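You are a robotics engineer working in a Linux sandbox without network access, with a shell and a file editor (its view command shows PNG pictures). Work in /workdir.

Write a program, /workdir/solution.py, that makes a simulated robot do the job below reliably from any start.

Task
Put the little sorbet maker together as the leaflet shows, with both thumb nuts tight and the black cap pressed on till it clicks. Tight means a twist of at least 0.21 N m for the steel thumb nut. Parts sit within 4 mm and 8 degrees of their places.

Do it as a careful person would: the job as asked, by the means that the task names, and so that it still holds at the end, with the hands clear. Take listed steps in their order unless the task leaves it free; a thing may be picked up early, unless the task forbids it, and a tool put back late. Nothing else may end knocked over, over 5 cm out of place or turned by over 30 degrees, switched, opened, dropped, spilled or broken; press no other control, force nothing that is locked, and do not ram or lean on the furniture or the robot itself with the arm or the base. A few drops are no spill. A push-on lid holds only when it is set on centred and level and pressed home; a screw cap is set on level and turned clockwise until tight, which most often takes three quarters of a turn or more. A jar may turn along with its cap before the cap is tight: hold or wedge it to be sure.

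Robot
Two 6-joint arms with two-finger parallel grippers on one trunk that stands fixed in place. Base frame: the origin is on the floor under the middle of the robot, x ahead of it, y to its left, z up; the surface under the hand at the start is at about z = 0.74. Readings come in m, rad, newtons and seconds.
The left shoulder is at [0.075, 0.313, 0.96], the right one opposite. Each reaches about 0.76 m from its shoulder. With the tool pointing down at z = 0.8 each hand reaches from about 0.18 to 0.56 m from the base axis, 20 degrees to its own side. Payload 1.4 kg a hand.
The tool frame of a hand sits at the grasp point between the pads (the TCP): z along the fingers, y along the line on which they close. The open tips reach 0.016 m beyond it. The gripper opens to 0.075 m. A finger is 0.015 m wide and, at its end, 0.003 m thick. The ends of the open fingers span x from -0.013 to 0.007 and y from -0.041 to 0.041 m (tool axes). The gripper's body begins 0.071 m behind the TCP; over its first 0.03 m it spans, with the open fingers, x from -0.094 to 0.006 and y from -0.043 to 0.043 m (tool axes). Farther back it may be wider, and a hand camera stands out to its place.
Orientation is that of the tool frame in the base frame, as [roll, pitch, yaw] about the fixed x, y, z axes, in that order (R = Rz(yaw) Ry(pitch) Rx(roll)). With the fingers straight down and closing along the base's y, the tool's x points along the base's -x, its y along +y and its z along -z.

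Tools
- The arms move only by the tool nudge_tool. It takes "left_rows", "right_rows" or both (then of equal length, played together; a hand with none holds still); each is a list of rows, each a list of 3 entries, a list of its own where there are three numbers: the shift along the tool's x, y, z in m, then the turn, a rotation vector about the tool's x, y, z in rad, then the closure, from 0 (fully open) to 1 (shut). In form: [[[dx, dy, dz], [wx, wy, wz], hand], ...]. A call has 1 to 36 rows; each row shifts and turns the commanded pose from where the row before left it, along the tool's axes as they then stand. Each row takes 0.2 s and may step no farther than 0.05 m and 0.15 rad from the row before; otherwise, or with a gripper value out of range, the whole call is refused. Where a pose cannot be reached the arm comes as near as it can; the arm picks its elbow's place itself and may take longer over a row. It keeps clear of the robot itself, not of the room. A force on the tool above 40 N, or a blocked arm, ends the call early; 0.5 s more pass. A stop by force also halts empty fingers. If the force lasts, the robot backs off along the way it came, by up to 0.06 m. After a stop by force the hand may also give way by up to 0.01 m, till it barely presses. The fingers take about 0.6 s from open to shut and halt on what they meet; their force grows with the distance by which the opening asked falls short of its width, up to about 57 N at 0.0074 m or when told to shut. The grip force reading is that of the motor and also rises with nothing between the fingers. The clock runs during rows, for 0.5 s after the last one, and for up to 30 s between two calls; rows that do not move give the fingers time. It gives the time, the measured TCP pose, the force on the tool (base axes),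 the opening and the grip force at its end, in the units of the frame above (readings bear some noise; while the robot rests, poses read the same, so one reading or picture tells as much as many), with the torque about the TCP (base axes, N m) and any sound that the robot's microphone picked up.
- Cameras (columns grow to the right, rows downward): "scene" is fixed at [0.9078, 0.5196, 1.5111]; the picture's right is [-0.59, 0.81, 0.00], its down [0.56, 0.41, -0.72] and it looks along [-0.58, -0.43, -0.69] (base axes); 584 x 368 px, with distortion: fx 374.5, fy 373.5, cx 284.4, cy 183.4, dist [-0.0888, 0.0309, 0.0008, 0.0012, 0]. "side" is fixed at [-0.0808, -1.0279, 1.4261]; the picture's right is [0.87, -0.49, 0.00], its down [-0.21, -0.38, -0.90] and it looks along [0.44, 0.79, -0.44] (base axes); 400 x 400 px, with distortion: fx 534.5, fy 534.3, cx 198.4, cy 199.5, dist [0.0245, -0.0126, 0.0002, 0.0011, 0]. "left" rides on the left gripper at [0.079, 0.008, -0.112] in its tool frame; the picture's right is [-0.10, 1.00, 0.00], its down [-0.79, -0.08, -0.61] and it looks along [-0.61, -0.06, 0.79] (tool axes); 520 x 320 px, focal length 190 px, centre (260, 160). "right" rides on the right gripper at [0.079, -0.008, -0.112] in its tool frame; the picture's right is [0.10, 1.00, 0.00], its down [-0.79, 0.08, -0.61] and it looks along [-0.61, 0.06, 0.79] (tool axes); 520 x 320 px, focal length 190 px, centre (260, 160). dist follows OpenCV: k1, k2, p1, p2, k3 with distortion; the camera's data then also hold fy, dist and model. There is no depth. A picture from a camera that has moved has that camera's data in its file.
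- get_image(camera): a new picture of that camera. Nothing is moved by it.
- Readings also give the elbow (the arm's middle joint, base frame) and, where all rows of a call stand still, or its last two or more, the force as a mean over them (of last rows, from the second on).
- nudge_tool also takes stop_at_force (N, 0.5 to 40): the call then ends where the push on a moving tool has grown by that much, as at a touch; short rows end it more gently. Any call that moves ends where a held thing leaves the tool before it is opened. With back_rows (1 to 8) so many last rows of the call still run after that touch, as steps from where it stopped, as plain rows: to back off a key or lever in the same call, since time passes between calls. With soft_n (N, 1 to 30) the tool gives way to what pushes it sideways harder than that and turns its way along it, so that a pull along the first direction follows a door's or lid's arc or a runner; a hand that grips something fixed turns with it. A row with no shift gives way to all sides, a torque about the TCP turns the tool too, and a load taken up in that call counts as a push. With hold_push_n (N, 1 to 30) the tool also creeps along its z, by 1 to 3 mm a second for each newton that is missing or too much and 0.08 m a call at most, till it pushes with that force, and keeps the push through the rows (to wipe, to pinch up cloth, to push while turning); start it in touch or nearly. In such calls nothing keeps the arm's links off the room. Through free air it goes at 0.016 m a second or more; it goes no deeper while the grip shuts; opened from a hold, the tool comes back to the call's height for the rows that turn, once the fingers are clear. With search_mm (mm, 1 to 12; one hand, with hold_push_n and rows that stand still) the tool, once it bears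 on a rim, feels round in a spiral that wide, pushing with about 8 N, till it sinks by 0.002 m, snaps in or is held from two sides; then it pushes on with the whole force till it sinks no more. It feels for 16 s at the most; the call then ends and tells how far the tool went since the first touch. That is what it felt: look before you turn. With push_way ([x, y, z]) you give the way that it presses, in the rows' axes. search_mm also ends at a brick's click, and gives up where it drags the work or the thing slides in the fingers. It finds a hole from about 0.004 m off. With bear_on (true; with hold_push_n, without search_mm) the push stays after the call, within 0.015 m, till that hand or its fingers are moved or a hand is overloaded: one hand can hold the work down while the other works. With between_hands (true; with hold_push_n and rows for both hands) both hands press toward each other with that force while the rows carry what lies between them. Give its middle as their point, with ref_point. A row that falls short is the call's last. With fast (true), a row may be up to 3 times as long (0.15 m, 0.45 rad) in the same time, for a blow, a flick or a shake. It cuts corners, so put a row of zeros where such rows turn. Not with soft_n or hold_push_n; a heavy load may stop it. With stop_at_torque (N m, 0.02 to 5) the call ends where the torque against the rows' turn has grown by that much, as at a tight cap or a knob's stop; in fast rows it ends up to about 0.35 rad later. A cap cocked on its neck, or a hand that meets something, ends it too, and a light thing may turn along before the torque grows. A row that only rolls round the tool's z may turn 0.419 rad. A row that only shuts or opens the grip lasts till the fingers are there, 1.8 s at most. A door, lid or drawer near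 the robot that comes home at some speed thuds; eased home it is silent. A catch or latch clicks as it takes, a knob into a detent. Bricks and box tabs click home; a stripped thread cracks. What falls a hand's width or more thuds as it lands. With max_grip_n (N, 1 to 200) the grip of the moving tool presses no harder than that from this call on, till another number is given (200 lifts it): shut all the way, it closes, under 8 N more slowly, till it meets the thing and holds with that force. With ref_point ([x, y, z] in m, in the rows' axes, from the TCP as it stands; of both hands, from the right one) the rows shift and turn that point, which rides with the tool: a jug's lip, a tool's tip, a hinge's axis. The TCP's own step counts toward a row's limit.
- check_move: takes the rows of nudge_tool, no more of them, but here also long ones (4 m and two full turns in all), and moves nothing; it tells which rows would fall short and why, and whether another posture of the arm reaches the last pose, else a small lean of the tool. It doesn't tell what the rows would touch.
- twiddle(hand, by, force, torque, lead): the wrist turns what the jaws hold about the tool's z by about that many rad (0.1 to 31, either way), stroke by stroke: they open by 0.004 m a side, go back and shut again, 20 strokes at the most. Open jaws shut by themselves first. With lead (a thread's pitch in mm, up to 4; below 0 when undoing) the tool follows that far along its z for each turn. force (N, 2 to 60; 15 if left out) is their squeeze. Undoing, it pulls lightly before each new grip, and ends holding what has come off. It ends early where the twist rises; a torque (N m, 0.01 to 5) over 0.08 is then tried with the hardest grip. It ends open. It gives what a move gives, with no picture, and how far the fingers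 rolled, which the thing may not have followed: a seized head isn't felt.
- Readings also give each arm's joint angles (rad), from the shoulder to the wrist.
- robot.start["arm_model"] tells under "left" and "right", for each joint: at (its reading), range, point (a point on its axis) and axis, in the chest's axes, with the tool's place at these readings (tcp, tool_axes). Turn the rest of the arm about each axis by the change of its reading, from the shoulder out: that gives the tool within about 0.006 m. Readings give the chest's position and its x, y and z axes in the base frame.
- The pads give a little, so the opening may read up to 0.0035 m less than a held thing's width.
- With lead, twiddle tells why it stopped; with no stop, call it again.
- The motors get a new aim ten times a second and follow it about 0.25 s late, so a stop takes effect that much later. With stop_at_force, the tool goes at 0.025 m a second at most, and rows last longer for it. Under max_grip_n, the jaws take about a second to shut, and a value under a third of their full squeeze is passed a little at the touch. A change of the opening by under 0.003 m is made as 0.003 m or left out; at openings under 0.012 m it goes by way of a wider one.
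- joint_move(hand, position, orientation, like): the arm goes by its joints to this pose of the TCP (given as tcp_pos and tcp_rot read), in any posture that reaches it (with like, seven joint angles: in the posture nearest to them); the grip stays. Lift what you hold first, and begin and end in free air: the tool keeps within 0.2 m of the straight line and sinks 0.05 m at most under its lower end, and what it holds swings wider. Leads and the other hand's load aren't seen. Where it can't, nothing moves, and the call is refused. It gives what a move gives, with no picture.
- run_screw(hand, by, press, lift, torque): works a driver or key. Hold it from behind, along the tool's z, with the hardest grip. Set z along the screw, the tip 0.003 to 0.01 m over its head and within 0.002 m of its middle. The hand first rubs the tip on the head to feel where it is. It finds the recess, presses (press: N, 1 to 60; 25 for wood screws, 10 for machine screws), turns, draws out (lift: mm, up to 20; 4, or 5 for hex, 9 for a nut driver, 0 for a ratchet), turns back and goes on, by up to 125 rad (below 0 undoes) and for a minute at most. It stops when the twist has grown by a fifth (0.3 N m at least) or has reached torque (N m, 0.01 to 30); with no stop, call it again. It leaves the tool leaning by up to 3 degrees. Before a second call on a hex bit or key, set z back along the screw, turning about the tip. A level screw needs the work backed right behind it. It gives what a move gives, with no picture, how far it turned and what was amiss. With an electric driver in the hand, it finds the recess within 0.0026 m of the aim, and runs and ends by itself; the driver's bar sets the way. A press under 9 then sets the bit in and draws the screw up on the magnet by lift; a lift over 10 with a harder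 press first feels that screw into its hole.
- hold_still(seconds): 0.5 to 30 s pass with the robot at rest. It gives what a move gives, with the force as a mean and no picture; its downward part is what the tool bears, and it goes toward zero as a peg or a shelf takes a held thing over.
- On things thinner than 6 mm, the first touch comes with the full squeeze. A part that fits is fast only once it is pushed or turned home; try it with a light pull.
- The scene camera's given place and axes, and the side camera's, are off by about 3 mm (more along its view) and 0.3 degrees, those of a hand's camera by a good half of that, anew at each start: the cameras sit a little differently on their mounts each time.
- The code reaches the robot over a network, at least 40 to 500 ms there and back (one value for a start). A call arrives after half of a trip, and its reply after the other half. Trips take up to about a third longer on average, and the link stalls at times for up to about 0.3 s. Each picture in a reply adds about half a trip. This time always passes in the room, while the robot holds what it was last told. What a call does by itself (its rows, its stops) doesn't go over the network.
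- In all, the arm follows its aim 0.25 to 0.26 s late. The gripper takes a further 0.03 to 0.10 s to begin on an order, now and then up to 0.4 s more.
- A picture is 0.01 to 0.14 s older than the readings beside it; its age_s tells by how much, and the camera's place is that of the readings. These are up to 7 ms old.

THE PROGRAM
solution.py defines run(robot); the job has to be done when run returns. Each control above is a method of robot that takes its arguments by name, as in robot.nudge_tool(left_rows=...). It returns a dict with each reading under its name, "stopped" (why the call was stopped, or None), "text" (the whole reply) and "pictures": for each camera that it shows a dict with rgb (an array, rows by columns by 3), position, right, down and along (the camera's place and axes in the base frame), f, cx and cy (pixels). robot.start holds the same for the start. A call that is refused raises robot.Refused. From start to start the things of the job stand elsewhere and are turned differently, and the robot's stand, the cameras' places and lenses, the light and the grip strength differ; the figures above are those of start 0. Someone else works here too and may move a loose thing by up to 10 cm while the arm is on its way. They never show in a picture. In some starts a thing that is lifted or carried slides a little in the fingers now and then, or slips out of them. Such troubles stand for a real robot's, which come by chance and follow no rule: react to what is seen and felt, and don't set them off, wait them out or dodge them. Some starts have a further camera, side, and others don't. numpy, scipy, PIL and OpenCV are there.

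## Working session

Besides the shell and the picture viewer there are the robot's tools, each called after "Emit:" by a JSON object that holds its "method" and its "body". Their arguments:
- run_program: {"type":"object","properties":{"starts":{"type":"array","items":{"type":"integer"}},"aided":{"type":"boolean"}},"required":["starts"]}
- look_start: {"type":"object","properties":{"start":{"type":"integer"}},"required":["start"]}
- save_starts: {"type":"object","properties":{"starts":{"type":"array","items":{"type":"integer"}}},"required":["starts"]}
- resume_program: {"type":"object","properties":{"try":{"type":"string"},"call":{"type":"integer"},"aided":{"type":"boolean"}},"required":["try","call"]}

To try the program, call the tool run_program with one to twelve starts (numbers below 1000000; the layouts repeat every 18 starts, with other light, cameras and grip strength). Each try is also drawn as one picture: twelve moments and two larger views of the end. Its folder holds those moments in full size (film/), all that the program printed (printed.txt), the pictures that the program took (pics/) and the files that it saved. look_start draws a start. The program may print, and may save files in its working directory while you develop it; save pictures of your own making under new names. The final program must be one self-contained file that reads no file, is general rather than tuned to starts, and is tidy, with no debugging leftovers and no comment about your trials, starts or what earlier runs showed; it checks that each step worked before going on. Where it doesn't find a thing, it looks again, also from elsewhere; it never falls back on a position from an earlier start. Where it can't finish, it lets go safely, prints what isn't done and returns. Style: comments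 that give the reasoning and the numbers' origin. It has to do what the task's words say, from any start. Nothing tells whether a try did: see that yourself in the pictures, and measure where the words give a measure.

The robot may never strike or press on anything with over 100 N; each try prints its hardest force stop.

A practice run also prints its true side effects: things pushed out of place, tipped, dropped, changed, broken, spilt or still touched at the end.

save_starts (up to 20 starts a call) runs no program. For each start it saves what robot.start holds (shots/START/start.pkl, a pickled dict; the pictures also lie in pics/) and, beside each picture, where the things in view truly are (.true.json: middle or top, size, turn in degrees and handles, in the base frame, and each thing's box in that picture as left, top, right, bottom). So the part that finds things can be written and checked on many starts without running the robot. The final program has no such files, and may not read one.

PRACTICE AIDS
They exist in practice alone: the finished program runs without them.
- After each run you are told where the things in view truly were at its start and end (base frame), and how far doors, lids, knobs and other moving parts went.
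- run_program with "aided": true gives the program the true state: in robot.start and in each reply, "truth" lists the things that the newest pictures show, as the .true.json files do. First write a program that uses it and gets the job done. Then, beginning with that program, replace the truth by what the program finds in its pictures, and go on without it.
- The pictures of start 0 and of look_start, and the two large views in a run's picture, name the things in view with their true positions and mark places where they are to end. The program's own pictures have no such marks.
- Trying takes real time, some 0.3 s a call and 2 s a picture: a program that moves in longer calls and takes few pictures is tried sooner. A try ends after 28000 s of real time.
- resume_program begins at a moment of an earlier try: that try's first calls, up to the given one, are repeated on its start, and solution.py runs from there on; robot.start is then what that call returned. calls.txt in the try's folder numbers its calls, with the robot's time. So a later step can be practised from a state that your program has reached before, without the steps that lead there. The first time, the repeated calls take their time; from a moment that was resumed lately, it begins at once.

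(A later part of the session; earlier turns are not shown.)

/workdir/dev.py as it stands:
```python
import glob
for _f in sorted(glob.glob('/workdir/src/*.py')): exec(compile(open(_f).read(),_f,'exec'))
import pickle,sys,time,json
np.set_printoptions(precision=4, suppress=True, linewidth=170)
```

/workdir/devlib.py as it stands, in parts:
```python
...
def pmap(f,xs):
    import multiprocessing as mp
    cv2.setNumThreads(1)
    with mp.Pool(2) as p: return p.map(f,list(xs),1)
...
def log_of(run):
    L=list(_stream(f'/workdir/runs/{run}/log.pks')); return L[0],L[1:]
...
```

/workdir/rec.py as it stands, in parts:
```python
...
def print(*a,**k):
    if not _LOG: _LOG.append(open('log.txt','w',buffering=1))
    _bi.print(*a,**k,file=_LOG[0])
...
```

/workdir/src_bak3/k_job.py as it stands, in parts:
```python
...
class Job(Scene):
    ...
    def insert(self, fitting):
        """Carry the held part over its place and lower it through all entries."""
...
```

```bash
cd /workdir; sed -n 660,690p runs/025_start91/log.txt | cut -c1-200;  sed -n 500,530p runs/025_start104/log.txt | cut -c1-200
```

```text
  measured cap [0.6, 0.9, 0.1, -4.0, 6.2, -0.0] 0.77 28 [-0.4, -1.2, 205.2, 4.6, 0.1, -1046.7] 
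  measured pail [-0.0, -0.1, -0.1, 0.7, 0.6, -0.7] 0.75 401 ([478.3, -23.3, 738.3], 0.9, [-0.6, -1.8, -0.2, 2.1, -1.8, 1.5]) 
  measured can [-0.1, -0.1, -0.1, 0.7, 0.6, -0.7] 0.62 15 [0.1, -1.3, 15.0, -0.0, -0.0, -1826.9] 
  measured lid [0.1, -1.6, -0.1, 0.8, 0.6, -0.7] 0.71 64 [-0.9, -0.4, 144.0, -0.0, -0.1, -2877.6] 
  measured bridge [-0.0, -0.3, -0.1, 0.7, 0.7, -4.8] 0.78 144 [-0.8, 0.4, 171.9, -0.0, -0.1, -5.5] 
  measured nut [0.1, -0.3, -0.1, 0.7, 0.6, 1.2] 0.62 90 [-98.2, -0.1, 184.1, -0.0, -0.0, -312.3] 
  measured crank [0.6, -0.3, -0.1, -2.5, 3.2, 5.7] 0.3 118 [-1.3, 1.7, 184.0, -33.3, 28.4, 1527.0] 
[120]  adopt? [-0.4, -1.2, 0.2, 3.9, -2.2, 0.5]
cap right 5.5 width 0.0 pitch 28 False sweep 0 t 1620.9
  sighted pail [-0.7, 0.8, 0.2, -1.8, 3.5, 3.6] 0.68 268
[121]  sighted pail [0.4, -0.6, 0.3, -0.1, 0.1, -4.4] 0.64 134
[122]  sighted cap [0.2, 0.0, -0.2, 0.1, 0.2, -0.0] 0.67 55
[123]   arrive [0.4, 1.0, -4.1, -6.6, 7.1, -0.4] [2.2, 14.1, -10.6, 5.6, -2.9, 1.5] [1.1, 3.9, -5.9, 2.0, -1.5, 0.6]
   arrive [0.9, 1.0, -4.0, -3.7, 3.9, -3.3] [1.6, 8.3, 0.6, -4.7, -3.1, 4.0] [0.9, 2.5, -4.8, 1.4, -1.2, 0.5]
   arrive [0.3, -0.1, -2.7, -2.9, 10.3, 0.9] [-1.5, 14.8, -17.4, 13.1, 3.6, -1.1] [0.8, 1.6, -4.9, 1.9, -0.9, 0.1]
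  at pick [-0.6, -1.1, 0.5] [0.6, 1.1, -0.5, 1.9, -5.5, 2.9]
  touch [1.0, 1.5, 1.0] 0.377635325708453 [ 0.2395332   0.15872194 -0.95782629]
  press 4 [0.7, -0.3, -0.7, -1.8, 0.8, -2.0] [2.2, 2.8, 5.8]
  press 8 [0.5, -0.1, -1.9, -4.4, -0.0, -1.9] [-7.1, -5.1, 3.8]
  press 12 [1.2, -0.0, -2.5, -5.1, -1.6, -1.9] [-0.5, -1.0, 11.7]
  press 16 [1.4, -0.3, -3.3, -6.9, -0.8, -2.9] [-1.7, -1.5, 14.5]
  press 20 [2.0, -0.0, -4.5, -9.8, -2.4, -2.3] [-4.0, -3.7, 16.4]
  press 24 [2.7, 0.2, -5.7, -9.8, -2.4, -2.3] [-2.9, -1.8, 21.8]
  press 28 [3.1, 1.0, -9.9, -14.3, 2.4, -1.9] [-9.4, -5.4, 21.6]
  press 32 [2.4, -0.1, -13.5, -20.3, 10.8, -1.2] [-7.6, -6.4, 25.0]
   >> 1670.2 stopped in row 4 (right hand): the arm was blocked (hand on something outside); the commanded pose is now the measured one ['stops so far: 1', 'stopped in row 4 (right hand): the arm was 
   >> 1671.1 None ['stops so far: 1'] ['stops so far']
Trouble: the right arm was stopped in row 4 (right hand): the arm was blocked (hand on something outside); the commanded pose is now the measured one t 1671.1
   >> 1672.0 None ['stops so far: 1'] ['stops so far']
   >> 1673.3 None ['stops so far: 1'] ['stops so far']
   >> 1674.9 None ['stops so far: 1'] ['stops so far']
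  measured dasher [0.4, 0.2, -0.1, -0.3, 0.4, 0.2] 0.38 115 [-0.6, -0.9, 18.4, 0.0, 0.4, -3130.2] 
  measured lid [0.1, 0.0, -0.0, -0.0, -0.0, 0.1] 0.8 21 [-0.7, -1.8, 143.9, 0.1, 0.0, -522.5] 
  measured bridge [0.1, 0.0, -0.0, -0.0, -0.1, 0.1] 0.76 133 [-0.5, -1.0, 172.0, -0.1, 0.1, -3.3] 
  measured nut [0.1, 0.0, -0.0, -0.0, -0.1, -0.3] 0.57 48 [98.1, 0.2, 184.0, 0.0, -0.0, -2584.1] 
  measured nut [0.1, 0.0, 0.0, -0.0, -0.1, 1.2] 0.72 54 [-98.1, -0.1, 184.0, -0.0, -0.1, -1192.7] 
[96]  reconsider [-0.0, -0.3, 0.1, -1.4, -0.7, -2.4] 0.63 [0.0, -0.7, 0.2, -10.9, -1.4, -1.9] 0.63 426
  measured crank [-0.0, 0.1, -0.0, -0.5, 0.2, 0.1] 0.64 426 [-1.0, -0.3, 217.5, -1.9, -4.3, 1587.7] 
  measured pail [0.1, 0.3, -0.0, -0.2, 0.2, -1.6] 0.74 103 ([423.3, 20.9, 738.8], 1.0, [1.2, -0.3, -1.2, 0.9, -0.4, -1.3]) 
  measured dasher [0.1, 0.3, -0.0, -0.2, 0.3, -5.3] 0.38 115 [-0.6, -0.9, 18.4, 0.0, 0.7, -3133.8] 
  measured lid [0.1, 0.4, -0.0, -0.2, 0.2, -1.6] 0.8 21 [-0.7, -1.7, 143.9, 0.1, 0.0, -522.5] 
  measured bridge [0.0, 0.3, 0.0, -0.2, 0.2, -0.9] 0.76 132 [-0.6, -0.9, 172.0, -0.1, 0.1, -2.6] 
  measured nut [0.3, 0.4, -0.0, -0.2, 0.2, -1.3] 0.59 45 [98.2, 0.1, 184.0, -0.0, -0.0, -2583.7] 
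  measured nut [-0.1, 0.4, 0.0, -0.2, 0.2, -1.4] 0.72 54 [-98.1, -0.1, 184.0, -0.0, -0.1, -1192.4] 
[97]    trim [[-0.7, -0.4]] [3.1]
    trim [[-0.3, 0.4]] [3.2]
    trim [[-0.0, 1.1]] [2.6]
    trim [[2.0, -0.6]] [7.3]
    trim [[0.2, 0.6]] [3.7]
    trim [[1.0, -0.2]] [6.4]
    trim [[-0.3, 0.4]] [3.4]
  dip dasher 196.0 [[-0.8, 0.6, -9.0]] [-3.7, 1.0, -1.7]
  sink dasher 185.0 -0.4
Trouble: the left arm was held back t 1210.1
      T 489 can [0.423, 0.014, 0.821] -56.0 0 [0.754, 0.889]
      T 489 dasher [0.423, 0.013, 0.856] -113.0 0 [0.758, 0.954]
      T 489 lid [0.423, 0.014, 0.895] 98.0 0 [0.882, 0.909]
      T 489 crank [0.272, 0.056, 1.026] 180.0 19 [0.981, 1.072]
  sighted pail [-0.3, 0.1, 0.0, -0.3, -0.1, 8.3] 0.36 65
[98]  observer options 60 [ 0.69 -0.03  0.47  0.11 -0.21 -0.11] [-119.3, -144.4, 55.8] 1.0
      T 493 crank [0.391, 0.01, 1.009] 179.0 4 [0.975, 1.043]
  sighted pail [-9.9, -10.0, 0.0, -0.0, 0.0, 7.1] 0.28 6
```

```bash
cd /workdir; cat > tmp/v1.py <<'E'
import sys; sys.path.insert(0,'/workdir')
from devlib import *
run,lo,hi=sys.argv[1],int(sys.argv[2]),int(sys.argv[3])
st,log=log_of(run)
for i,(n,k,r) in enumerate(log[lo-1:hi],lo):
    side='left' if ('left_rows' in k or k.get('hand')=='left' or k.get('camera')=='left') else 'right'
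    if n=='get_image': print(i,n,k); continue
    rows=k.get(side+'_rows',[])
    print(i,n,side,len(rows),np.round(np.sum([x[0] for x in rows],0),4) if rows else '', 't',r['t'],r[side+'_tcp_pos'],r[side+'_joint angles'],r[side+'_ft_force'],r[side+'_opening'],r['stopped'])
E
python3 tmp/v1.py 025_start104 192 212
```

```text
192 get_image {'camera': 'right'}
193 nudge_tool right 21 [ 0.3422 -0.2665 -0.2374] t 388.3 [0.2208, -0.5268, 1.0529] [-0.953, -0.148, 0.0, 1.677, 1.206, 1.571, -0.003] [1.5, 0.7, -1.8] 0.0184 None
194 joint_move right 0  t 389.1 [0.2206, -0.5264, 1.0528] [-0.953, -0.148, 0.0, 1.679, 1.208, 1.571, -0.003] [1.2, -0.8, 0.3] 0.0184 None
195 nudge_tool left 14 [-0.0378 -0.169  -0.0204] t 392.6 [0.2519, 0.033, 0.9949] [0.937, 0.134, 0.0, 1.606, 1.272, 1.299, -1.337] [3.6, -3.7, 2.6] 0.0459 None
196 get_image {'camera': 'left'}
197 nudge_tool left 15 [ 0.0902 -0.0171  0.1696] t 396.4 [0.2511, 0.0351, 0.8037] [0.93, 0.34, 0.0, 2.159, 0.508, 1.29, -1.361] [-0.8, 0.2, 1.8] 0.0459 None
198 joint_move left 0  t 397.1 [0.2507, 0.0362, 0.8021] [0.934, 0.346, 0.0, 2.159, 0.508, 1.297, -1.356] [0.1, 0.1, 0.8] 0.0459 None
199 get_image {'camera': 'left'}
200 nudge_tool left 7 [ 0.0052 -0.0018  0.0156] t 399.3 [0.2493, 0.0343, 0.7888] [0.937, 0.384, 0.0, 2.171, 0.459, 1.288, -1.365] [-0.1, -1.0, 2.2] 0.0459 None
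201 nudge_tool left 4 [ 0.0051 -0.0017  0.0191] t 400.1 [0.2492, 0.0343, 0.7888] [0.937, 0.384, 0.0, 2.173, 0.459, 1.288, -1.365] [-0.8, 0.2, 2.5] 0.0459 None
202 nudge_tool left 4 [0.0014 0.001  0.0026] t 401.4 [0.2501, 0.0353, 0.7875] [0.935, 0.386, 0.0, 2.176, 0.454, 1.293, -1.363] [-0.8, -0.9, 2.0] 0.0459 None
203 nudge_tool left 1 [0. 0. 0.] t 402.6 [0.2502, 0.0357, 0.787] [0.934, 0.387, 0.0, 2.176, 0.454, 1.292, -1.365] [0.0, 0.5, 1.3] 0.0 None
204 nudge_tool left 2 [-0.0103  0.0034 -0.0253] t 403.8 [0.2483, 0.0381, 0.8061] [0.934, 0.339, 0.0, 2.149, 0.545, 1.292, -1.367] [0.1, -0.3, -1.5] 0.0159 None
205 nudge_tool left 19 [-0.0515  0.0184 -0.1784] t 408.2 [0.2547, 0.036, 0.9942] [0.922, 0.127, 0.0, 1.616, 1.271, 1.292, -1.377] [-1.6, 0.0, -2.5] 0.0159 None
206 nudge_tool right 1 [-0.0012  0.0014  0.0025] t 409.0 [0.2212, -0.5258, 1.0528] [-0.951, -0.148, 0.0, 1.677, 1.208, 1.571, -0.002] [0.4, 0.1, 0.0] 0.0184 None
207 nudge_tool left 36 [ 0.3607  0.3407 -0.1766] t 416.8 [0.2249, 0.5291, 1.0812] [-0.946, -0.112, 0.0, 1.532, 1.299, 1.573, 0.002] [2.0, 1.9, 3.2] 0.0159 None
208 joint_move left 0  t 417.6 [0.2252, 0.5287, 1.081] [-0.944, -0.112, 0.0, 1.532, 1.299, 1.573, 0.002] [0.5, 0.4, -0.7] 0.0159 None
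209 nudge_tool left 1 [ 0.0002 -0.0005  0.0001] t 418.4 [0.2256, 0.5286, 1.081] [-0.942, -0.112, 0.0, 1.532, 1.299, 1.574, 0.003] [-0.4, -1.0, -0.8] 0.0159 None
210 nudge_tool right 1 [0.0002 0.0009 0.    ] t 419.1 [0.2215, -0.5256, 1.0528] [-0.949, -0.148, 0.0, 1.677, 1.208, 1.571, 0.0] [-0.7, -0.1, -0.3] 0.0184 None
211 nudge_tool left 5 [0.0128 0.0018 0.0217] t 420.8 [0.2232, 0.5272, 1.0565] [-0.948, -0.15, 0.0, 1.669, 1.204, 1.571, 0.0] [2.2, 1.9, 1.5] 0.0159 None
212 joint_move left 0  t 421.5 [0.2232, 0.5277, 1.0564] [-0.949, -0.15, 0.0, 1.669, 1.203, 1.571, -0.002] [2.2, 1.4, 2.4] 0.0159 None
```

```bash
cd /workdir; cat > tmp/v2.py <<'E'
import sys; sys.path.insert(0,'/workdir')
from devlib import *
run=sys.argv[1]
st,log=log_of(run)
for i in map(int,sys.argv[2:]):
    n,k,r=log[i-1]; print(i,n,k); print(r['text']); print({a:b for a,b in r.items() if a not in('text','pictures','truth') and not a.startswith(('left','right'))})
E
python3 tmp/v2.py 025_start104 200 201 202; ls runs/025_start104; grep -n "^20[0-3]\b" runs/025_start104/calls.txt
```

```text
200 nudge_tool {'left_rows': [[[-0.0128, -0.0001, 0.0034], [0.013, -0.032, 0.056], 0.4013333333333333], [[0.0, 0.0, 0.0], [0.0, -0.0, 0.0], 0.4013333333333333], [[0.0071, -0.0015, 0.003], [-0.002, 0.015, -0.021], 0.4013333333333333], [[0.005, 0.0001, 0.0027], [-0.004, 0.009, -0.014], 0.4013333333333333], [[0.0029, -0.0002, 0.0032], [-0.002, 0.004, -0.008], 0.4013333333333333], [[0.0022, -0.0, 0.0025], [-0.002, 0.003, -0.005], 0.4013333333333333], [[0.0008, -0.0001, 0.0008], [-0.0, 0.001, -0.002], 0.4013333333333333]]}
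t: 399.3
left_tcp_pos: [0.2493, 0.0343, 0.7888]
left_tcp_rot: [3.072, 0.3, 0.812]
left_ft_force: [-0.1, -1.0, 2.2]
left_ft_torque: [0.05, 0.03, -0.01]
left_opening: 0.0459
left_grasp_force: 0.2
left_joint angles: [0.937, 0.384, 0.0, 2.171, 0.459, 1.288, -1.365]
left_elbow: [0.13, 0.2039, 1.2051]
right_tcp_pos: [0.2207, -0.5263, 1.053]
right_tcp_rot: [-3.14, 0.405, 2.189]
right_ft_force: [1.4, -1.2, -0.3]
right_ft_torque: [-0.03, 0.01, 0.05]
right_opening: 0.0184
right_grasp_force: 0.1
right_joint angles: [-0.953, -0.148, 0.0, 1.677, 1.208, 1.573, 0.0]
right_elbow: [0.049, -0.285, 1.221]
left joints allow a turn about the tool's z of: [0.0, -3.665]
chest position: [0.0001, 0.0, 0.96]
chest axes: [[1.0, 0.0, 0.0], [0.0, 1.0, 0.0], [0.0, 0.0, 1.0]]
{'stopped': None, 't': 399.3, 'chest position': [0.0001, 0.0, 0.96], 'chest axes': [[1.0, 0.0, 0.0], [0.0, 1.0, 0.0], [0.0, 0.0, 1.0]]}
201 nudge_tool {'left_rows': [[[0.0013, -0.0004, 0.0049], [-0.0, 0.001, -0.0], 0.4013333333333333], [[0.0013, -0.0004, 0.0047], [-0.0, -0.0, 0.0], 0.4013333333333333], [[0.0013, -0.0005, 0.0048], [0.0, -0.0, 0.001], 0.4013333333333333], [[0.0012, -0.0004, 0.0047], [0.0, -0.0, -0.0], 0.4013333333333333]]}
t: 400.1
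left_tcp_pos: [0.2492, 0.0343, 0.7888]
left_tcp_rot: [3.072, 0.3, 0.812]
left_ft_force: [-0.8, 0.2, 2.5]
left_ft_torque: [0.03, 0.04, -0.04]
left_opening: 0.0459
left_grasp_force: 0.1
left_joint angles: [0.937, 0.384, 0.0, 2.173, 0.459, 1.288, -1.365]
left_elbow: [0.13, 0.2039, 1.2051]
left hand out of reach, approached as far as the arm can: row 1 (row 1: the arm would meet the robot's body; short by 0.005 m and 0.0 rad)
right_tcp_pos: [0.2207, -0.5263, 1.053]
right_tcp_rot: [-3.14, 0.405, 2.189]
right_ft_force: [1.0, 0.6, -0.6]
right_ft_torque: [0.0, -0.04, 0.02]
right_opening: 0.0184
right_grasp_force: 0.1
right_joint angles: [-0.953, -0.148, 0.0, 1.677, 1.208, 1.573, 0.0]
right_elbow: [0.049, -0.285, 1.221]
left joints allow a turn about the tool's z of: [0.0, -3.665]
chest position: [0.0001, 0.0, 0.96]
chest axes: [[1.0, 0.0, 0.0], [0.0, 1.0, 0.0], [0.0, 0.0, 1.0]]
{'stopped': None, 't': 400.1, 'chest position': [0.0001, 0.0, 0.96], 'chest axes': [[1.0, 0.0, 0.0], [0.0, 1.0, 0.0], [0.0, 0.0, 1.0]]}
202 nudge_tool {'left_rows': [[[0.0004, 0.0003, 0.0006], [-0.0, -0.0, -0.0], 0.4013333333333333], [[0.0004, 0.0002, 0.0007], [-0.001, -0.0, 0.0], 0.4013333333333333], [[0.0004, 0.0003, 0.0006], [0.0, -0.0, 0.0], 0.4013333333333333], [[0.0002, 0.0002, 0.0007], [-0.0, -0.001, 0.001], 0.4013333333333333]]}
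t: 401.4
left_tcp_pos: [0.2501, 0.0353, 0.7875]
left_tcp_rot: [3.07, 0.296, 0.815]
left_ft_force: [-0.8, -0.9, 2.0]
left_ft_torque: [0.04, 0.01, -0.03]
left_opening: 0.0459
left_grasp_force: 0.0
left_joint angles: [0.935, 0.386, 0.0, 2.176, 0.454, 1.293, -1.363]
left_elbow: [0.1308, 0.2039, 1.2051]
right_tcp_pos: [0.2207, -0.5263, 1.053]
right_tcp_rot: [-3.14, 0.405, 2.189]
right_ft_force: [0.9, -0.4, 0.2]
right_ft_torque: [-0.02, -0.08, 0.04]
right_opening: 0.0184
right_grasp_force: 0.1
right_joint angles: [-0.953, -0.148, 0.0, 1.677, 1.208, 1.573, 0.0]
right_elbow: [0.049, -0.285, 1.221]
left joints allow a turn about the tool's z of: [0.0, -3.665]
chest position: [0.0001, 0.0, 0.96]
chest axes: [[1.0, 0.0, 0.0], [0.0, 1.0, 0.0], [0.0, 0.0, 1.0]]
{'stopped': None, 't': 401.4, 'chest position': [0.0001, 0.0, 0.96], 'chest axes': [[1.0, 0.0, 0.0], [0.0, 1.0, 0.0], [0.0, 0.0, 1.0]]}
calls.txt
film
film.png
log.pks
log.txt
pics
printed.txt
shots.pks
solution.py
state_0can.pkl
state_1dasher.pkl
state_2lid.pkl
state_3bridge.pkl
state_4nut.pkl
state_5nut.pkl
state_6crank.pkl
state_survey.pkl
200:200 399.3 s nudge_tool
201:201 400.1 s nudge_tool
202:202 401.4 s nudge_tool
203:203 402.6 s nudge_tool
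```

```bash
cd /workdir; cat > tmp/v3.py <<'E'
import sys; sys.path.insert(0,'/workdir')
from devlib import *
import collections
def one(run):
    try: st,log=log_of(run)
    except Exception as e: return run,[]
    out=[]
    for i,(n,k,r) in enumerate(log,1):
        if n=='get_image': continue
        for l in r.get('text','').split('\n'):
            if l.startswith(('left hand','right hand')) or (l.startswith(('left','right')) and not l.split(':')[0].endswith(('tcp_pos','tcp_rot','ft_force','ft_torque','opening','grasp_force','joint angles','elbow',"tool's z of"))):
                side=l.split()[0]
                out.append((i,l,r.get(side+'_tcp_pos'),r.get(side+'_joint angles'),r.get(side+'_opening'),[a for a in r if a.startswith(side+' ') and 'allow' not in a]))
    return run,out
runs=[os.path.basename(p) for p in sorted(glob.glob('runs/02[2-5]_*'))]
for run,out in pmap(one,runs):
    for o in out: print(run,*o)
E
python3 tmp/v3.py | cut -c1-420
```

```text
022_start37 62 left_mean force: [0.48, 0.28, 0.42] None None None ['left_mean force']
022_start37 62 right_mean force: [1.11, -0.01, 2.17] None None None ['right_mean force']
022_start37 97 left_mean force: [1.44, 1.5, 1.78] None None None ['left_mean force']
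022_start37 97 right_mean force: [0.17, 0.38, 1.58] None None None ['right_mean force']
022_start37 123 left_mean force: [1.92, 1.22, 1.33] None None None ['left_mean force']
022_start37 123 right_mean force: [1.21, -0.7, 1.42] None None None ['right_mean force']
022_start37 158 left_mean force: [-1.04, 0.61, 1.68] None None None ['left_mean force']
022_start37 158 right_mean force: [1.6, -1.04, 1.47] None None None ['right_mean force']
022_start37 192 left_mean force: [-0.74, -0.8, 0.58] None None None ['left_mean force']
022_start37 192 right_mean force: [1.37, -1.58, 1.53] None None None ['right_mean force']
022_start37 225 left_mean force: [-3.44, 2.81, -1.31] None None None ['left_mean force']
022_start37 225 right_mean force: [1.97, -1.31, 1.71] None None None ['right_mean force']
022_start37 227 left_mean force: [-1.66, 1.5, 0.6] None None None ['left_mean force']
022_start37 227 right_mean force: [1.38, -1.31, 0.93] None None None ['right_mean force']
022_start37 229 left_mean force: [-2.43, 1.54, -0.13] None None None ['left_mean force']
022_start37 229 right_mean force: [1.42, -1.17, 0.95] None None None ['right_mean force']
022_start37 231 left_mean force: [-3.59, 3.47, -0.56] None None None ['left_mean force']
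022_start37 231 right_mean force: [0.87, -0.77, 0.75] None None None ['right_mean force']
022_start37 240 left_mean force: [-0.09, 0.03, -0.15] None None None ['left_mean force']
022_start37 240 right_mean force: [0.49, -0.07, 0.18] None None None ['right_mean force']
022_start37 242 left_mean force: [-2.54, 1.91, -0.28] None None None ['left_mean force']
022_start37 242 right_mean force: [0.03, 0.22, 0.09] None None None ['right_mean force']
022_start37 244 left_mean force: [0.0, -0.65, 0.9] None None None ['left_mean force']
022_start37 244 right_mean force: [0.19, -0.02, 0.07] None None None ['right_mean force']
022_start37 246 left_mean force: [-3.4, 2.98, -0.93] None None None ['left_mean force']
022_start37 246 right_mean force: [0.22, -0.15, 0.11] None None None ['right_mean force']
022_start37 255 left_mean force: [0.38, -0.46, 0.62] None None None ['left_mean force']
022_start37 255 right_mean force: [-0.1, -0.29, 0.2] None None None ['right_mean force']
022_start37 257 left_mean force: [-2.45, 2.02, -0.27] None None None ['left_mean force']
022_start37 257 right_mean force: [-0.05, -0.06, -0.1] None None None ['right_mean force']
022_start37 266 left_mean force: [1.09, -1.17, 0.51] None None None ['left_mean force']
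022_start37 266 right_mean force: [-0.16, 0.07, 0.08] None None None ['right_mean force']
022_start37 275 left_mean force: [-2.27, 2.01, -0.51] None None None ['left_mean force']
022_start37 275 right_mean force: [-0.13, -0.02, -0.11] None None None ['right_mean force']
022_start37 277 left_mean force: [-3.66, 3.02, -0.62] None None None ['left_mean force']
022_start37 277 right_mean force: [0.07, 0.13, -0.03] None None None ['right_mean force']
022_start37 279 left_mean force: [-2.49, 1.63, -0.54] None None None ['left_mean force']
022_start37 279 right_mean force: [-0.1, 0.06, 0.04] None None None ['right_mean force']
022_start37 281 left_mean force: [-2.5, 2.13, 0.21] None None None ['left_mean force']
022_start37 281 right_mean force: [0.05, 0.09, 0.08] None None None ['right_mean force']
022_start37 290 left_mean force: [0.55, -0.24, 0.39] None None None ['left_mean force']
022_start37 290 right_mean force: [0.12, 0.01, -0.04] None None None ['right_mean force']
022_start37 293 left_mean force: [-1.57, 1.0, -0.17] None None None ['left_mean force']
022_start37 293 right_mean force: [-0.04, -0.14, 0.06] None None None ['right_mean force']
022_start37 302 left_mean force: [-2.08, 1.56, -0.18] None None None ['left_mean force']
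022_start37 302 right_mean force: [-0.11, -0.05, 0.03] None None None ['right_mean force']
022_start37 305 left_mean force: [-2.57, 2.24, -0.46] None None None ['left_mean force']
022_start37 305 right_mean force: [0.03, -0.06, -0.19] None None None ['right_mean force']
022_start37 318 left_mean force: [-2.42, 2.23, -0.58] None None None ['left_mean force']
022_start37 318 right_mean force: [-1.22, 1.06, -1.17] None None None ['right_mean force']
022_start37 324 left_mean force: [-2.53, 2.37, -1.65] None None None ['left_mean force']
022_start37 324 right_mean force: [-0.2, -0.12, -0.09] None None None ['right_mean force']
022_start37 334 left_mean force: [-0.41, -0.57, 2.28] None None None ['left_mean force']
022_start37 334 right_mean force: [-0.13, 0.05, -0.13] None None None ['right_mean force']
022_start37 370 left_mean force: [1.48, 0.8, 0.82] None None None ['left_mean force']
022_start37 370 right_mean force: [0.15, -0.32, 0.25] None None None ['right_mean force']
022_start37 372 left_mean force: [1.45, 0.81, 0.95] None None None ['left_mean force']
022_start37 372 right_mean force: [-4.62, -1.34, -0.04] None None None ['right_mean force']
022_start37 374 left_mean force: [1.15, 0.78, 1.04] None None None ['left_mean force']
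022_start37 374 right_mean force: [-3.13, -0.39, -0.03] None None None ['right_mean force']
022_start37 376 left_mean force: [1.27, 0.81, 0.74] None None None ['left_mean force']
022_start37 376 right_mean force: [-5.83, -1.38, -0.56] None None None ['right_mean force']
022_start37 378 left_mean force: [0.97, 1.0, 0.78] None None None ['left_mean force']
022_start37 378 right_mean force: [-3.7, -0.88, -0.53] None None None ['right_mean force']
022_start37 380 left_mean force: [1.07, 0.57, 0.59] None None None ['left_mean force']
022_start37 380 right_mean force: [-4.67, -1.14, -0.64] None None None ['right_mean force']
022_start37 382 left_mean force: [0.73, 0.71, 0.56] None None None ['left_mean force']
022_start37 382 right_mean force: [-2.56, -0.3, -0.06] None None None ['right_mean force']
022_start37 384 left_mean force: [0.54, 0.52, 0.53] None None None ['left_mean force']
022_start37 384 right_mean force: [-5.44, -1.46, -0.56] None None None ['right_mean force']
022_start37 386 left_mean force: [0.72, 0.69, 0.57] None None None ['left_mean force']
022_start37 386 right_mean force: [-6.01, -1.53, -0.83] None None None ['right_mean force']
022_start37 388 left_mean force: [0.63, 0.43, 0.37] None None None ['left_mean force']
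022_start37 388 right_mean force: [-8.22, -2.19, -1.26] None None None ['right_mean force']
022_start37 390 left_mean force: [0.72, 0.68, 0.18] None None None ['left_mean force']
022_start37 390 right_mean force: [-2.68, -0.41, 0.01] None None None ['right_mean force']
022_start37 392 left_mean force: [0.44, 0.54, 0.3] None None None ['left_mean force']
022_start37 392 right_mean force: [-7.2, -1.96, -0.46] None None None ['right_mean force']
022_start37 394 left_mean force: [0.71, 0.66, 0.27] None None None ['left_mean force']
022_start37 394 right_mean force: [-5.31, -1.19, -0.74] None None None ['right_mean force']
022_start37 396 left_mean force: [0.32, 0.54, 0.1] None None None ['left_mean force']
022_start37 396 right_mean force: [-5.27, -1.4, -0.27] None None None ['right_mean force']
022_start37 398 left_mean force: [0.58, 0.58, 0.12] None None None ['left_mean force']
022_start37 398 right_mean force: [-5.0, -1.15, -0.38] None None None ['right_mean force']
022_start37 400 left_mean force: [0.56, 0.42, 0.21] None None None ['left_mean force']
022_start37 400 right_mean force: [-5.32, -1.14, -0.07] None None None ['right_mean force']
022_start37 402 left_mean force: [0.3, 0.51, 0.15] None None None ['left_mean force']
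022_start37 402 right_mean force: [-3.04, -0.48, -0.31] None None None ['right_mean force']
022_start37 404 left_mean force: [0.43, 0.43, 0.17] None None None ['left_mean force']
022_start37 404 right_mean force: [-4.76, -1.23, -0.54] None None None ['right_mean force']
022_start37 406 left_mean force: [0.51, 0.33, -0.18] None None None ['left_mean force']
022_start37 406 right_mean force: [-5.31, -0.89, -0.5] None None None ['right_mean force']
022_start37 408 left_mean force: [0.23, 0.14, 0.2] None None None ['left_mean force']
022_start37 408 right_mean force: [-2.4, -0.23, 0.08] None None None ['right_mean force']
022_start37 410 left_mean force: [0.05, 0.38, -0.26] None None None ['left_mean force']
022_start37 410 right_mean force: [-4.21, -0.57, -0.34] None None None ['right_mean force']
022_start37 412 left_mean force: [0.1, 0.32, 0.15] None None None ['left_mean force']
022_start37 412 right_mean force: [-2.86, -0.42, 0.1] None None None ['right_mean force']
022_start37 414 left_mean force: [0.21, 0.2, 0.13] None None None ['left_mean force']
022_start37 414 right_mean force: [-3.72, -0.65, 0.07] None None None ['right_mean force']
022_start37 416 left_mean force: [0.29, 0.24, 0.14] None None None ['left_mean force']
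022_start37 416 right_mean force: [-6.94, -1.78, -0.99] None None None ['right_mean force']
022_start37 418 left_mean force: [0.23, 0.25, 0.12] None None None ['left_mean force']
022_start37 418 right_mean force: [-1.82, -0.04, 0.75] None None None ['right_mean force']
022_start37 420 left_mean force: [-0.06, 0.35, 0.03] None None None ['left_mean force']
022_start37 420 right_mean force: [-3.38, -0.62, -0.27] None None None ['right_mean force']
022_start37 422 left_mean force: [0.0, 0.12, 0.07] None None None ['left_mean force']
022_start37 422 right_mean force: [-8.2, -1.87, -0.57] None None None ['right_mean force']
022_start37 424 left_mean force: [0.12, 0.11, 0.18] None None None ['left_mean force']
022_start37 424 right_mean force: [-6.42, -1.56, -0.89] None None None ['right_mean force']
022_start37 426 left_mean force: [0.41, 0.03, -0.01] None None None ['left_mean force']
022_start37 426 right_mean force: [-2.81, -0.53, 0.16] None None None ['right_mean force']
022_start37 428 left_mean force: [-0.18, 0.22, 0.09] None None None ['left_mean force']
022_start37 428 right_mean force: [-6.06, -1.71, -0.58] None None None ['right_mean force']
022_start37 430 left_mean force: [0.16, 0.26, 0.19] None None None ['left_mean force']
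022_start37 430 right_mean force: [-7.74, -2.13, -1.07] None None None ['right_mean force']
022_start37 432 left_mean force: [0.14, 0.04, 0.29] None None None ['left_mean force']
022_start37 432 right_mean force: [-8.82, -2.6, -1.2] None None None ['right_mean force']
022_start37 434 left_mean force: [0.28, 0.04, 0.18] None None None ['left_mean force']
022_start37 434 right_mean force: [-5.01, -1.39, -1.0] None None None ['right_mean force']
022_start37 440 left_mean force: [0.18, 0.07, 0.05] None None None ['left_mean force']
022_start37 440 right_mean force: [-4.24, -1.04, -0.45] None None None ['right_mean force']
022_start37 442 left_mean force: [0.23, 0.2, -0.11] None None None ['left_mean force']
022_start37 442 right_mean force: [-5.1, -0.99, -0.49] None None None ['right_mean force']
022_start37 444 left_mean force: [0.06, -0.01, -0.12] None None None ['left_mean force']
022_start37 444 right_mean force: [-4.83, -1.0, -0.89] None None None ['right_mean force']
022_start37 448 left_mean force: [-0.03, 0.13, -0.06] None None None ['left_mean force']
022_start37 448 right_mean force: [-3.89, -0.85, -0.29] None None None ['right_mean force']
022_start37 450 left_mean force: [0.28, 0.25, -0.15] None None None ['left_mean force']
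022_start37 450 right_mean force: [-4.09, -0.76, -0.39] None None None ['right_mean force']
022_start37 452 left_mean force: [0.06, -0.02, 0.07] None None None ['left_mean force']
022_start37 452 right_mean force: [-6.3, -1.33, -1.14] None None None ['right_mean force']
022_start37 454 left_mean force: [0.0, 0.18, 0.07] None None None ['left_mean force']
022_start37 454 right_mean force: [-4.25, -1.03, -0.24] None None None ['right_mean force']
022_start37 458 left_mean force: [0.05, 0.1, 0.08] None None None ['left_mean force']
022_start37 458 right_mean force: [-5.14, -1.14, -0.27] None None None ['right_mean force']
022_start37 460 left_mean force: [0.06, 0.01, 0.17] None None None ['left_mean force']
022_start37 460 right_mean force: [-5.99, -1.31, -0.7] None None None ['right_mean force']
022_start37 462 left_mean force: [0.14, -0.07, 0.12] None None None ['left_mean force']
022_start37 462 right_mean force: [-5.43, -1.16, -0.41] None None None ['right_mean force']
022_start37 464 left_mean force: [0.08, 0.05, -0.16] None None None ['left_mean force']
022_start37 464 right_mean force: [-4.68, -0.78, -0.08] None None None ['right_mean force']
022_start37 466 left_mean force: [0.28, 0.28, 0.0] None None None ['left_mean force']
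022_start37 466 right_mean force: [-5.74, -1.05, -1.27] None None None ['right_mean force']
022_start37 468 left_mean force: [0.05, 0.08, -0.1] None None None ['left_mean force']
022_start37 468 right_mean force: [-4.85, -1.04, 0.08] None None None ['right_mean force']
022_start37 470 left_mean force: [-0.01, -0.08, 0.01] None None None ['left_mean force']
022_start37 470 right_mean force: [-6.55, -1.51, -0.81] None None None ['right_mean force']
022_start37 472 left_mean force: [-0.01, -0.08, 0.1] None None None ['left_mean force']
022_start37 472 right_mean force: [-5.42, -1.12, -0.64] None None None ['right_mean force']
022_start37 474 left_mean force: [0.04, -0.14, -0.16] None None None ['left_mean force']
022_start37 474 right_mean force: [-5.71, -1.29, -0.74] None None None ['right_mean force']
022_start37 476 left_mean force: [0.17, -0.09, 0.09] None None None ['left_mean force']
022_start37 476 right_mean force: [-6.4, -1.62, -0.78] None None None ['right_mean force']
022_start37 478 left_mean force: [0.01, 0.0, -0.15] None None None ['left_mean force']
022_start37 478 right_mean force: [-6.03, -1.6, -0.93] None None None ['right_mean force']
022_start37 480 left_mean force: [-0.01, -0.1, -0.06] None None None ['left_mean force']
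022_start37 480 right_mean force: [-5.14, -1.16, -0.6] None None None ['right_mean force']
022_start37 496 left_mean force: [-1.29, -0.65, -0.9] None None None ['left_mean force']
022_start37 496 right_mean force: [-4.28, -1.91, -0.62] None None None ['right_mean force']
022_start37 498 left_mean force: [-1.1, -0.61, -1.12] None None None ['left_mean force']
022_start37 498 right_mean force: [-3.36, -0.98, -0.04] None None None ['right_mean force']
022_start37 500 left_mean force: [-1.13, -0.93, -0.84] None None None ['left_mean force']
022_start37 500 right_mean force: [-3.07, -0.38, -0.19] None None None ['right_mean force']
022_start37 502 left_mean force: [-0.76, -0.21, -0.73] None None None ['left_mean force']
022_start37 502 right_mean force: [-6.38, -1.58, -0.25] None None None ['right_mean force']
022_start37 504 left_mean force: [-0.82, -0.42, -0.5] None None None ['left_mean force']
022_start37 504 right_mean force: [-4.41, -0.96, 0.05] None None None ['right_mean force']
< truncated lines 169-2271 >
...ean force']
025_start95 254 left_mean force: [-4.09, 4.29, -1.42] None None None ['left_mean force']
025_start95 254 right_mean force: [-0.22, 0.32, -1.14] None None None ['right_mean force']
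025_start95 258 left_mean force: [-3.16, 3.5, -0.7] None None None ['left_mean force']
025_start95 258 right_mean force: [-0.18, 0.21, -0.94] None None None ['right_mean force']
025_start95 260 left_mean force: [-2.8, 3.17, -1.37] None None None ['left_mean force']
025_start95 260 right_mean force: [-0.09, 0.03, -0.4] None None None ['right_mean force']
025_start95 262 left_mean force: [-3.69, 3.97, -0.82] None None None ['left_mean force']
025_start95 262 right_mean force: [-0.2, -0.26, -0.39] None None None ['right_mean force']
025_start95 264 left_mean force: [-2.25, 2.83, -0.57] None None None ['left_mean force']
025_start95 264 right_mean force: [0.17, -0.11, -0.36] None None None ['right_mean force']
025_start95 266 left_mean force: [-3.73, 4.06, -1.27] None None None ['left_mean force']
025_start95 266 right_mean force: [-0.16, 0.13, -0.2] None None None ['right_mean force']
025_start95 268 left_mean force: [-5.15, 5.12, -1.05] None None None ['left_mean force']
025_start95 268 right_mean force: [0.19, 0.06, -0.43] None None None ['right_mean force']
025_start95 270 left_mean force: [-3.19, 3.21, -0.86] None None None ['left_mean force']
025_start95 270 right_mean force: [0.19, -0.06, -0.17] None None None ['right_mean force']
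025_start95 272 left_mean force: [-3.16, 3.16, -1.06] None None None ['left_mean force']
025_start95 272 right_mean force: [0.09, -0.27, -0.14] None None None ['right_mean force']
025_start95 274 left_mean force: [-5.07, 4.58, -1.52] None None None ['left_mean force']
025_start95 274 right_mean force: [0.36, -0.09, -0.03] None None None ['right_mean force']
025_start95 276 left_mean force: [-3.08, 3.47, -0.5] None None None ['left_mean force']
025_start95 276 right_mean force: [0.14, -0.1, 0.08] None None None ['right_mean force']
025_start95 280 left_mean force: [-4.47, 4.31, -2.02] None None None ['left_mean force']
025_start95 280 right_mean force: [-0.1, -0.15, -0.23] None None None ['right_mean force']
025_start95 282 left_mean force: [-4.57, 4.48, -1.55] None None None ['left_mean force']
025_start95 282 right_mean force: [-0.03, -0.15, -0.06] None None None ['right_mean force']
025_start95 291 left_mean force: [-4.78, 4.62, -1.85] None None None ['left_mean force']
025_start95 291 right_mean force: [0.0, 0.03, 0.01] None None None ['right_mean force']
025_start95 293 left_mean force: [1.24, -0.71, 0.67] None None None ['left_mean force']
025_start95 293 right_mean force: [-0.19, -0.06, -0.37] None None None ['right_mean force']
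025_start95 306 left_mean force: [0.38, 0.76, -0.08] None None None ['left_mean force']
025_start95 306 right_mean force: [-3.12, -6.17, 1.3] None None None ['right_mean force']
025_start95 343 left_mean force: [1.3, 1.69, 1.67] None None None ['left_mean force']
025_start95 343 right_mean force: [-3.15, -1.62, -0.82] None None None ['right_mean force']
025_start95 345 left_mean force: [0.86, 1.59, 1.33] None None None ['left_mean force']
025_start95 345 right_mean force: [-3.51, -1.84, -0.85] None None None ['right_mean force']
025_start95 347 left_mean force: [0.78, 1.22, 0.93] None None None ['left_mean force']
025_start95 347 right_mean force: [-3.59, -2.06, -1.09] None None None ['right_mean force']
025_start95 349 left_mean force: [0.65, 1.22, 0.52] None None None ['left_mean force']
025_start95 349 right_mean force: [-3.75, -1.87, -1.2] None None None ['right_mean force']
025_start95 351 left_mean force: [0.72, 0.86, 0.51] None None None ['left_mean force']
025_start95 351 right_mean force: [-2.76, -1.15, -1.06] None None None ['right_mean force']
025_start95 353 left_mean force: [0.36, 0.81, 0.26] None None None ['left_mean force']
025_start95 353 right_mean force: [-3.62, -1.91, -1.04] None None None ['right_mean force']
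025_start95 355 left_mean force: [0.5, 0.72, 0.3] None None None ['left_mean force']
025_start95 355 right_mean force: [-2.45, -1.68, -0.88] None None None ['right_mean force']
025_start95 357 left_mean force: [0.31, 0.8, 0.13] None None None ['left_mean force']
025_start95 357 right_mean force: [-2.77, -1.83, -0.67] None None None ['right_mean force']
025_start95 359 left_mean force: [0.27, 0.55, 0.15] None None None ['left_mean force']
025_start95 359 right_mean force: [-4.39, -2.25, -1.07] None None None ['right_mean force']
025_start95 361 left_mean force: [-0.1, 0.32, 0.14] None None None ['left_mean force']
025_start95 361 right_mean force: [-1.37, -0.9, -0.04] None None None ['right_mean force']
025_start95 363 left_mean force: [-0.09, 0.47, 0.08] None None None ['left_mean force']
025_start95 363 right_mean force: [-3.68, -1.91, -0.98] None None None ['right_mean force']
025_start95 369 left_mean force: [0.15, 0.45, 0.15] None None None ['left_mean force']
025_start95 369 right_mean force: [-3.91, -2.2, -0.77] None None None ['right_mean force']
025_start95 375 left_mean force: [0.27, 0.17, 0.01] None None None ['left_mean force']
025_start95 375 right_mean force: [-0.28, -0.58, 0.12] None None None ['right_mean force']
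025_start95 387 left_mean force: [-0.53, -0.41, 2.76] None None None ['left_mean force']
025_start95 387 right_mean force: [-1.09, 1.12, -0.3] None None None ['right_mean force']
025_start95 389 left_mean force: [-0.06, 0.02, -2.94] None None None ['left_mean force']
025_start95 389 right_mean force: [-0.96, 1.06, 0.13] None None None ['right_mean force']
025_start95 418 left_mean force: [-0.21, 0.33, 0.69] None None None ['left_mean force']
025_start95 418 right_mean force: [1.31, -1.06, 0.17] None None None ['right_mean force']
025_start95 451 left_mean force: [1.01, -0.01, 1.86] None None None ['left_mean force']
025_start95 451 right_mean force: [-0.59, 2.18, -2.46] None None None ['right_mean force']
025_start95 454 left_mean force: [-0.33, -0.45, -2.36] None None None ['left_mean force']
025_start95 454 right_mean force: [-0.56, 1.71, -2.06] None None None ['right_mean force']
025_start95 481 left_mean force: [1.47, 0.25, 1.63] None None None ['left_mean force']
025_start95 481 right_mean force: [1.81, -1.54, 1.38] None None None ['right_mean force']
025_start95 484 left_mean force: [1.23, 0.25, -1.21] None None None ['left_mean force']
025_start95 484 right_mean force: [1.61, -1.36, 1.17] None None None ['right_mean force']
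025_start95 511 left_mean force: [0.62, -0.33, 1.35] None None None ['left_mean force']
025_start95 511 right_mean force: [2.19, -1.54, 1.45] None None None ['right_mean force']
025_start95 569 left_mean force: [0.93, 0.75, 0.79] None None None ['left_mean force']
025_start95 569 right_mean force: [-1.01, -0.83, 1.02] None None None ['right_mean force']
025_start96 62 left_mean force: [0.51, 0.85, 0.7] None None None ['left_mean force']
025_start96 62 right_mean force: [-0.88, -0.79, 2.05] None None None ['right_mean force']
025_start96 100 left_mean force: [1.08, 0.25, -0.57] None None None ['left_mean force']
025_start96 100 right_mean force: [-2.84, 2.89, 0.12] None None None ['right_mean force']
025_start96 126 left_mean force: [1.83, 1.59, 2.03] None None None ['left_mean force']
025_start96 126 right_mean force: [-3.08, 0.17, 3.66] None None None ['right_mean force']
025_start96 128 left_mean force: [1.62, 1.39, 1.95] None None None ['left_mean force']
025_start96 128 right_mean force: [0.34, 0.38, -2.28] None None None ['right_mean force']
025_start96 150 left_mean force: [-0.2, 0.12, -0.12] None None None ['left_mean force']
025_start96 150 right_mean force: [-0.73, -1.03, 5.08] None None None ['right_mean force']
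025_start96 186 left_mean force: [-5.59, -0.22, 1.89] None None None ['left_mean force']
025_start96 186 right_mean force: [1.68, -1.63, 2.08] None None None ['right_mean force']
025_start96 225 left_mean force: [0.64, 0.37, 0.3] None None None ['left_mean force']
025_start96 225 right_mean force: [-2.69, -5.59, 1.94] None None None ['right_mean force']
025_start96 227 left_mean force: [0.83, 0.42, 0.44] None None None ['left_mean force']
025_start96 227 right_mean force: [2.93, 4.53, -1.56] None None None ['right_mean force']
025_start96 254 left_mean force: [-0.74, 1.89, 1.16] None None None ['left_mean force']
025_start96 254 right_mean force: [1.84, -1.65, 1.4] None None None ['right_mean force']
025_start96 257 left_mean force: [-0.14, -0.58, -1.78] None None None ['left_mean force']
025_start96 257 right_mean force: [1.57, -1.42, 1.38] None None None ['right_mean force']
025_start96 281 left_mean force: [1.67, 1.52, 2.04] None None None ['left_mean force']
025_start96 281 right_mean force: [-2.32, -4.38, 1.14] None None None ['right_mean force']
025_start96 325 left_mean force: [-0.21, -1.31, -1.14] None None None ['left_mean force']
025_start96 325 right_mean force: [2.03, 3.29, 1.04] None None None ['right_mean force']
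025_start96 327 left_mean force: [-0.09, -0.82, -1.05] None None None ['left_mean force']
025_start96 327 right_mean force: [2.41, 2.91, 1.15] None None None ['right_mean force']
025_start96 329 left_mean force: [0.08, -0.8, -0.55] None None None ['left_mean force']
025_start96 329 right_mean force: [1.92, 2.62, 0.83] None None None ['right_mean force']
025_start96 331 left_mean force: [0.14, -0.64, -0.6] None None None ['left_mean force']
025_start96 331 right_mean force: [2.65, 3.51, 1.33] None None None ['right_mean force']
025_start96 333 left_mean force: [-0.03, -0.47, -0.36] None None None ['left_mean force']
025_start96 333 right_mean force: [2.95, 3.29, 1.22] None None None ['right_mean force']
025_start96 335 left_mean force: [-0.19, -0.47, -0.25] None None None ['left_mean force']
025_start96 335 right_mean force: [2.56, 3.58, 1.0] None None None ['right_mean force']
025_start96 337 left_mean force: [-0.03, -0.19, -0.41] None None None ['left_mean force']
025_start96 337 right_mean force: [1.57, 2.57, 0.52] None None None ['right_mean force']
025_start96 339 left_mean force: [-0.03, -0.37, -0.47] None None None ['left_mean force']
025_start96 339 right_mean force: [2.26, 2.9, 1.14] None None None ['right_mean force']
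025_start96 341 left_mean force: [-0.05, -0.29, -0.35] None None None ['left_mean force']
025_start96 341 right_mean force: [1.82, 2.84, 0.77] None None None ['right_mean force']
025_start96 343 left_mean force: [0.01, -0.27, -0.36] None None None ['left_mean force']
025_start96 343 right_mean force: [2.07, 3.1, 0.62] None None None ['right_mean force']
025_start96 345 left_mean force: [0.09, -0.28, -0.11] None None None ['left_mean force']
025_start96 345 right_mean force: [2.42, 2.99, 0.93] None None None ['right_mean force']
025_start96 347 left_mean force: [-0.28, -0.16, -0.27] None None None ['left_mean force']
025_start96 347 right_mean force: [1.57, 2.11, 0.38] None None None ['right_mean force']
025_start96 355 left_mean force: [-0.15, -0.09, -0.09] None None None ['left_mean force']
025_start96 355 right_mean force: [2.09, 2.81, 0.5] None None None ['right_mean force']
025_start96 358 left_mean force: [-0.2, 0.06, 0.0] None None None ['left_mean force']
025_start96 358 right_mean force: [0.37, 0.22, -0.17] None None None ['right_mean force']
025_start96 370 left_mean force: [-0.1, -0.02, -0.16] None None None ['left_mean force']
025_start96 370 right_mean force: [-1.98, -5.7, 1.26] None None None ['right_mean force']
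025_start96 413 left_mean force: [1.06, 0.83, 0.89] None None None ['left_mean force']
025_start96 413 right_mean force: [-6.62, -0.65, -1.16] None None None ['right_mean force']
025_start96 415 left_mean force: [0.56, 1.07, 1.06] None None None ['left_mean force']
025_start96 415 right_mean force: [-2.1, 0.19, 0.26] None None None ['right_mean force']
025_start96 419 left_mean force: [0.29, 0.71, 0.64] None None None ['left_mean force']
025_start96 419 right_mean force: [-3.19, -0.1, -0.34] None None None ['right_mean force']
025_start96 421 left_mean force: [0.26, 0.62, 0.76] None None None ['left_mean force']
025_start96 421 right_mean force: [-3.74, -0.35, -0.69] None None None ['right_mean force']
025_start96 423 left_mean force: [0.19, 0.71, 0.39] None None None ['left_mean force']
025_start96 423 right_mean force: [-5.81, -0.69, -0.86] None None None ['right_mean force']
025_start96 425 left_mean force: [0.12, 0.45, 0.34] None None None ['left_mean force']
025_start96 425 right_mean force: [-1.54, -0.05, 0.08] None None None ['right_mean force']
025_start96 429 left_mean force: [0.14, 0.65, 0.28] None None None ['left_mean force']
025_start96 429 right_mean force: [-1.04, -0.01, 0.45] None None None ['right_mean force']
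025_start96 431 left_mean force: [0.27, 0.42, 0.23] None None None ['left_mean force']
025_start96 431 right_mean force: [-5.21, -0.35, -0.41] None None None ['right_mean force']
025_start96 433 left_mean force: [0.05, 0.47, 0.17] None None None ['left_mean force']
025_start96 433 right_mean force: [-6.75, -0.73, -1.59] None None None ['right_mean force']
025_start96 435 left_mean force: [0.17, 0.59, 0.25] None None None ['left_mean force']
025_start96 435 right_mean force: [-1.41, 0.22, -0.01] None None None ['right_mean force']
025_start96 437 left_mean force: [0.23, 0.27, 0.1] None None None ['left_mean force']
025_start96 437 right_mean force: [-6.09, -0.6, -1.26] None None None ['right_mean force']
025_start96 439 left_mean force: [0.04, 0.53, 0.19] None None None ['left_mean force']
025_start96 439 right_mean force: [-8.74, -1.22, -1.71] None None None ['right_mean force']
025_start96 441 left_mean force: [0.19, 0.64, -0.03] None None None ['left_mean force']
025_start96 441 right_mean force: [-7.9, -1.27, -1.6] None None None ['right_mean force']
025_start96 443 left_mean force: [0.01, 0.51, 0.18] None None None ['left_mean force']
025_start96 443 right_mean force: [-5.53, -0.69, -0.14] None None None ['right_mean force']
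025_start96 445 left_mean force: [0.11, 0.42, 0.25] None None None ['left_mean force']
025_start96 445 right_mean force: [-2.12, -0.04, 0.07] None None None ['right_mean force']
025_start96 452 left_mean force: [-0.03, 0.3, 0.31] None None None ['left_mean force']
025_start96 452 right_mean force: [-5.05, -0.58, -1.16] None None None ['right_mean force']
025_start96 455 left_mean force: [0.02, -0.04, -0.01] None None None ['left_mean force']
025_start96 455 right_mean force: [-6.03, -1.21, -2.61] None None None ['right_mean force']
025_start96 467 left_mean force: [-0.69, 0.49, 1.93] None None None ['left_mean force']
025_start96 467 right_mean force: [1.8, -1.34, 1.84] None None None ['right_mean force']
025_start96 484 left_mean force: [-0.61, 3.6, 0.69] None None None ['left_mean force']
025_start96 484 right_mean force: [1.0, -1.17, 0.93] None None None ['right_mean force']
025_start96 522 left_mean force: [1.97, 1.2, 1.13] None None None ['left_mean force']
025_start96 522 right_mean force: [-1.08, -4.18, 1.83] None None None ['right_mean force']
```

```bash
cd /workdir; sed -i "s/'elbow',/'elbow','mean force',/" tmp/v3.py; python3 tmp/v3.py > tmp/v3.out; wc -l tmp/v3.out; cut -c1-330 tmp/v3.out | head -50
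```

```text
5 tmp/v3.out
022_start48 422 right hand out of reach, approached as far as the arm can: row 1 (row 1: the arm can't take that pose from this posture; short by 0.0 m and 0.052 rad) [0.5817, 0.0047, 0.9532] [0.595, 0.721, 0.0, 1.187, 0.34, 1.899, 0.316] 0.0451 ['right hand out of reach, approached as far as the arm can']
025_start104 201 left hand out of reach, approached as far as the arm can: row 1 (row 1: the arm would meet the robot's body; short by 0.005 m and 0.0 rad) [0.2492, 0.0343, 0.7888] [0.937, 0.384, 0.0, 2.173, 0.459, 1.288, -1.365] 0.0459 ['left hand out of reach, approached as far as the arm can']
025_start104 480 left hand out of reach, approached as far as the arm can: row 20 (row 20: joint 5 at its end (1 is at the shoulder); short by 0.005 m and 0.035 rad) [0.356, 0.0453, 1.0036] [0.274, 0.281, 0.0, 1.902, 0.646, 0.026, -1.293] 0.0208 ['left hand out of reach, approached as far as the arm can']
025_start104 481 left hand out of reach, approached as far as the arm can: row 1 (row 1: joint 5 at its end (1 is at the shoulder); short by 0.008 m and 0.052 rad) [0.3583, 0.0454, 1.0027] [0.272, 0.333, 0.0, 1.824, 0.852, 0.024, -1.471] 0.0208 ['left hand out of reach, approached as far as the arm can']
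025_start104 483 left hand out of reach, approached as far as the arm can: row 1 (row 1: joint 5 at its end (1 is at the shoulder); short by 0.007 m and 0.017 rad) [0.358, 0.0446, 1.006] [0.274, 0.316, 0.0, 1.838, 0.778, 0.023, -1.375] 0.0208 ['left hand out of reach, approached as far as the arm can']
```

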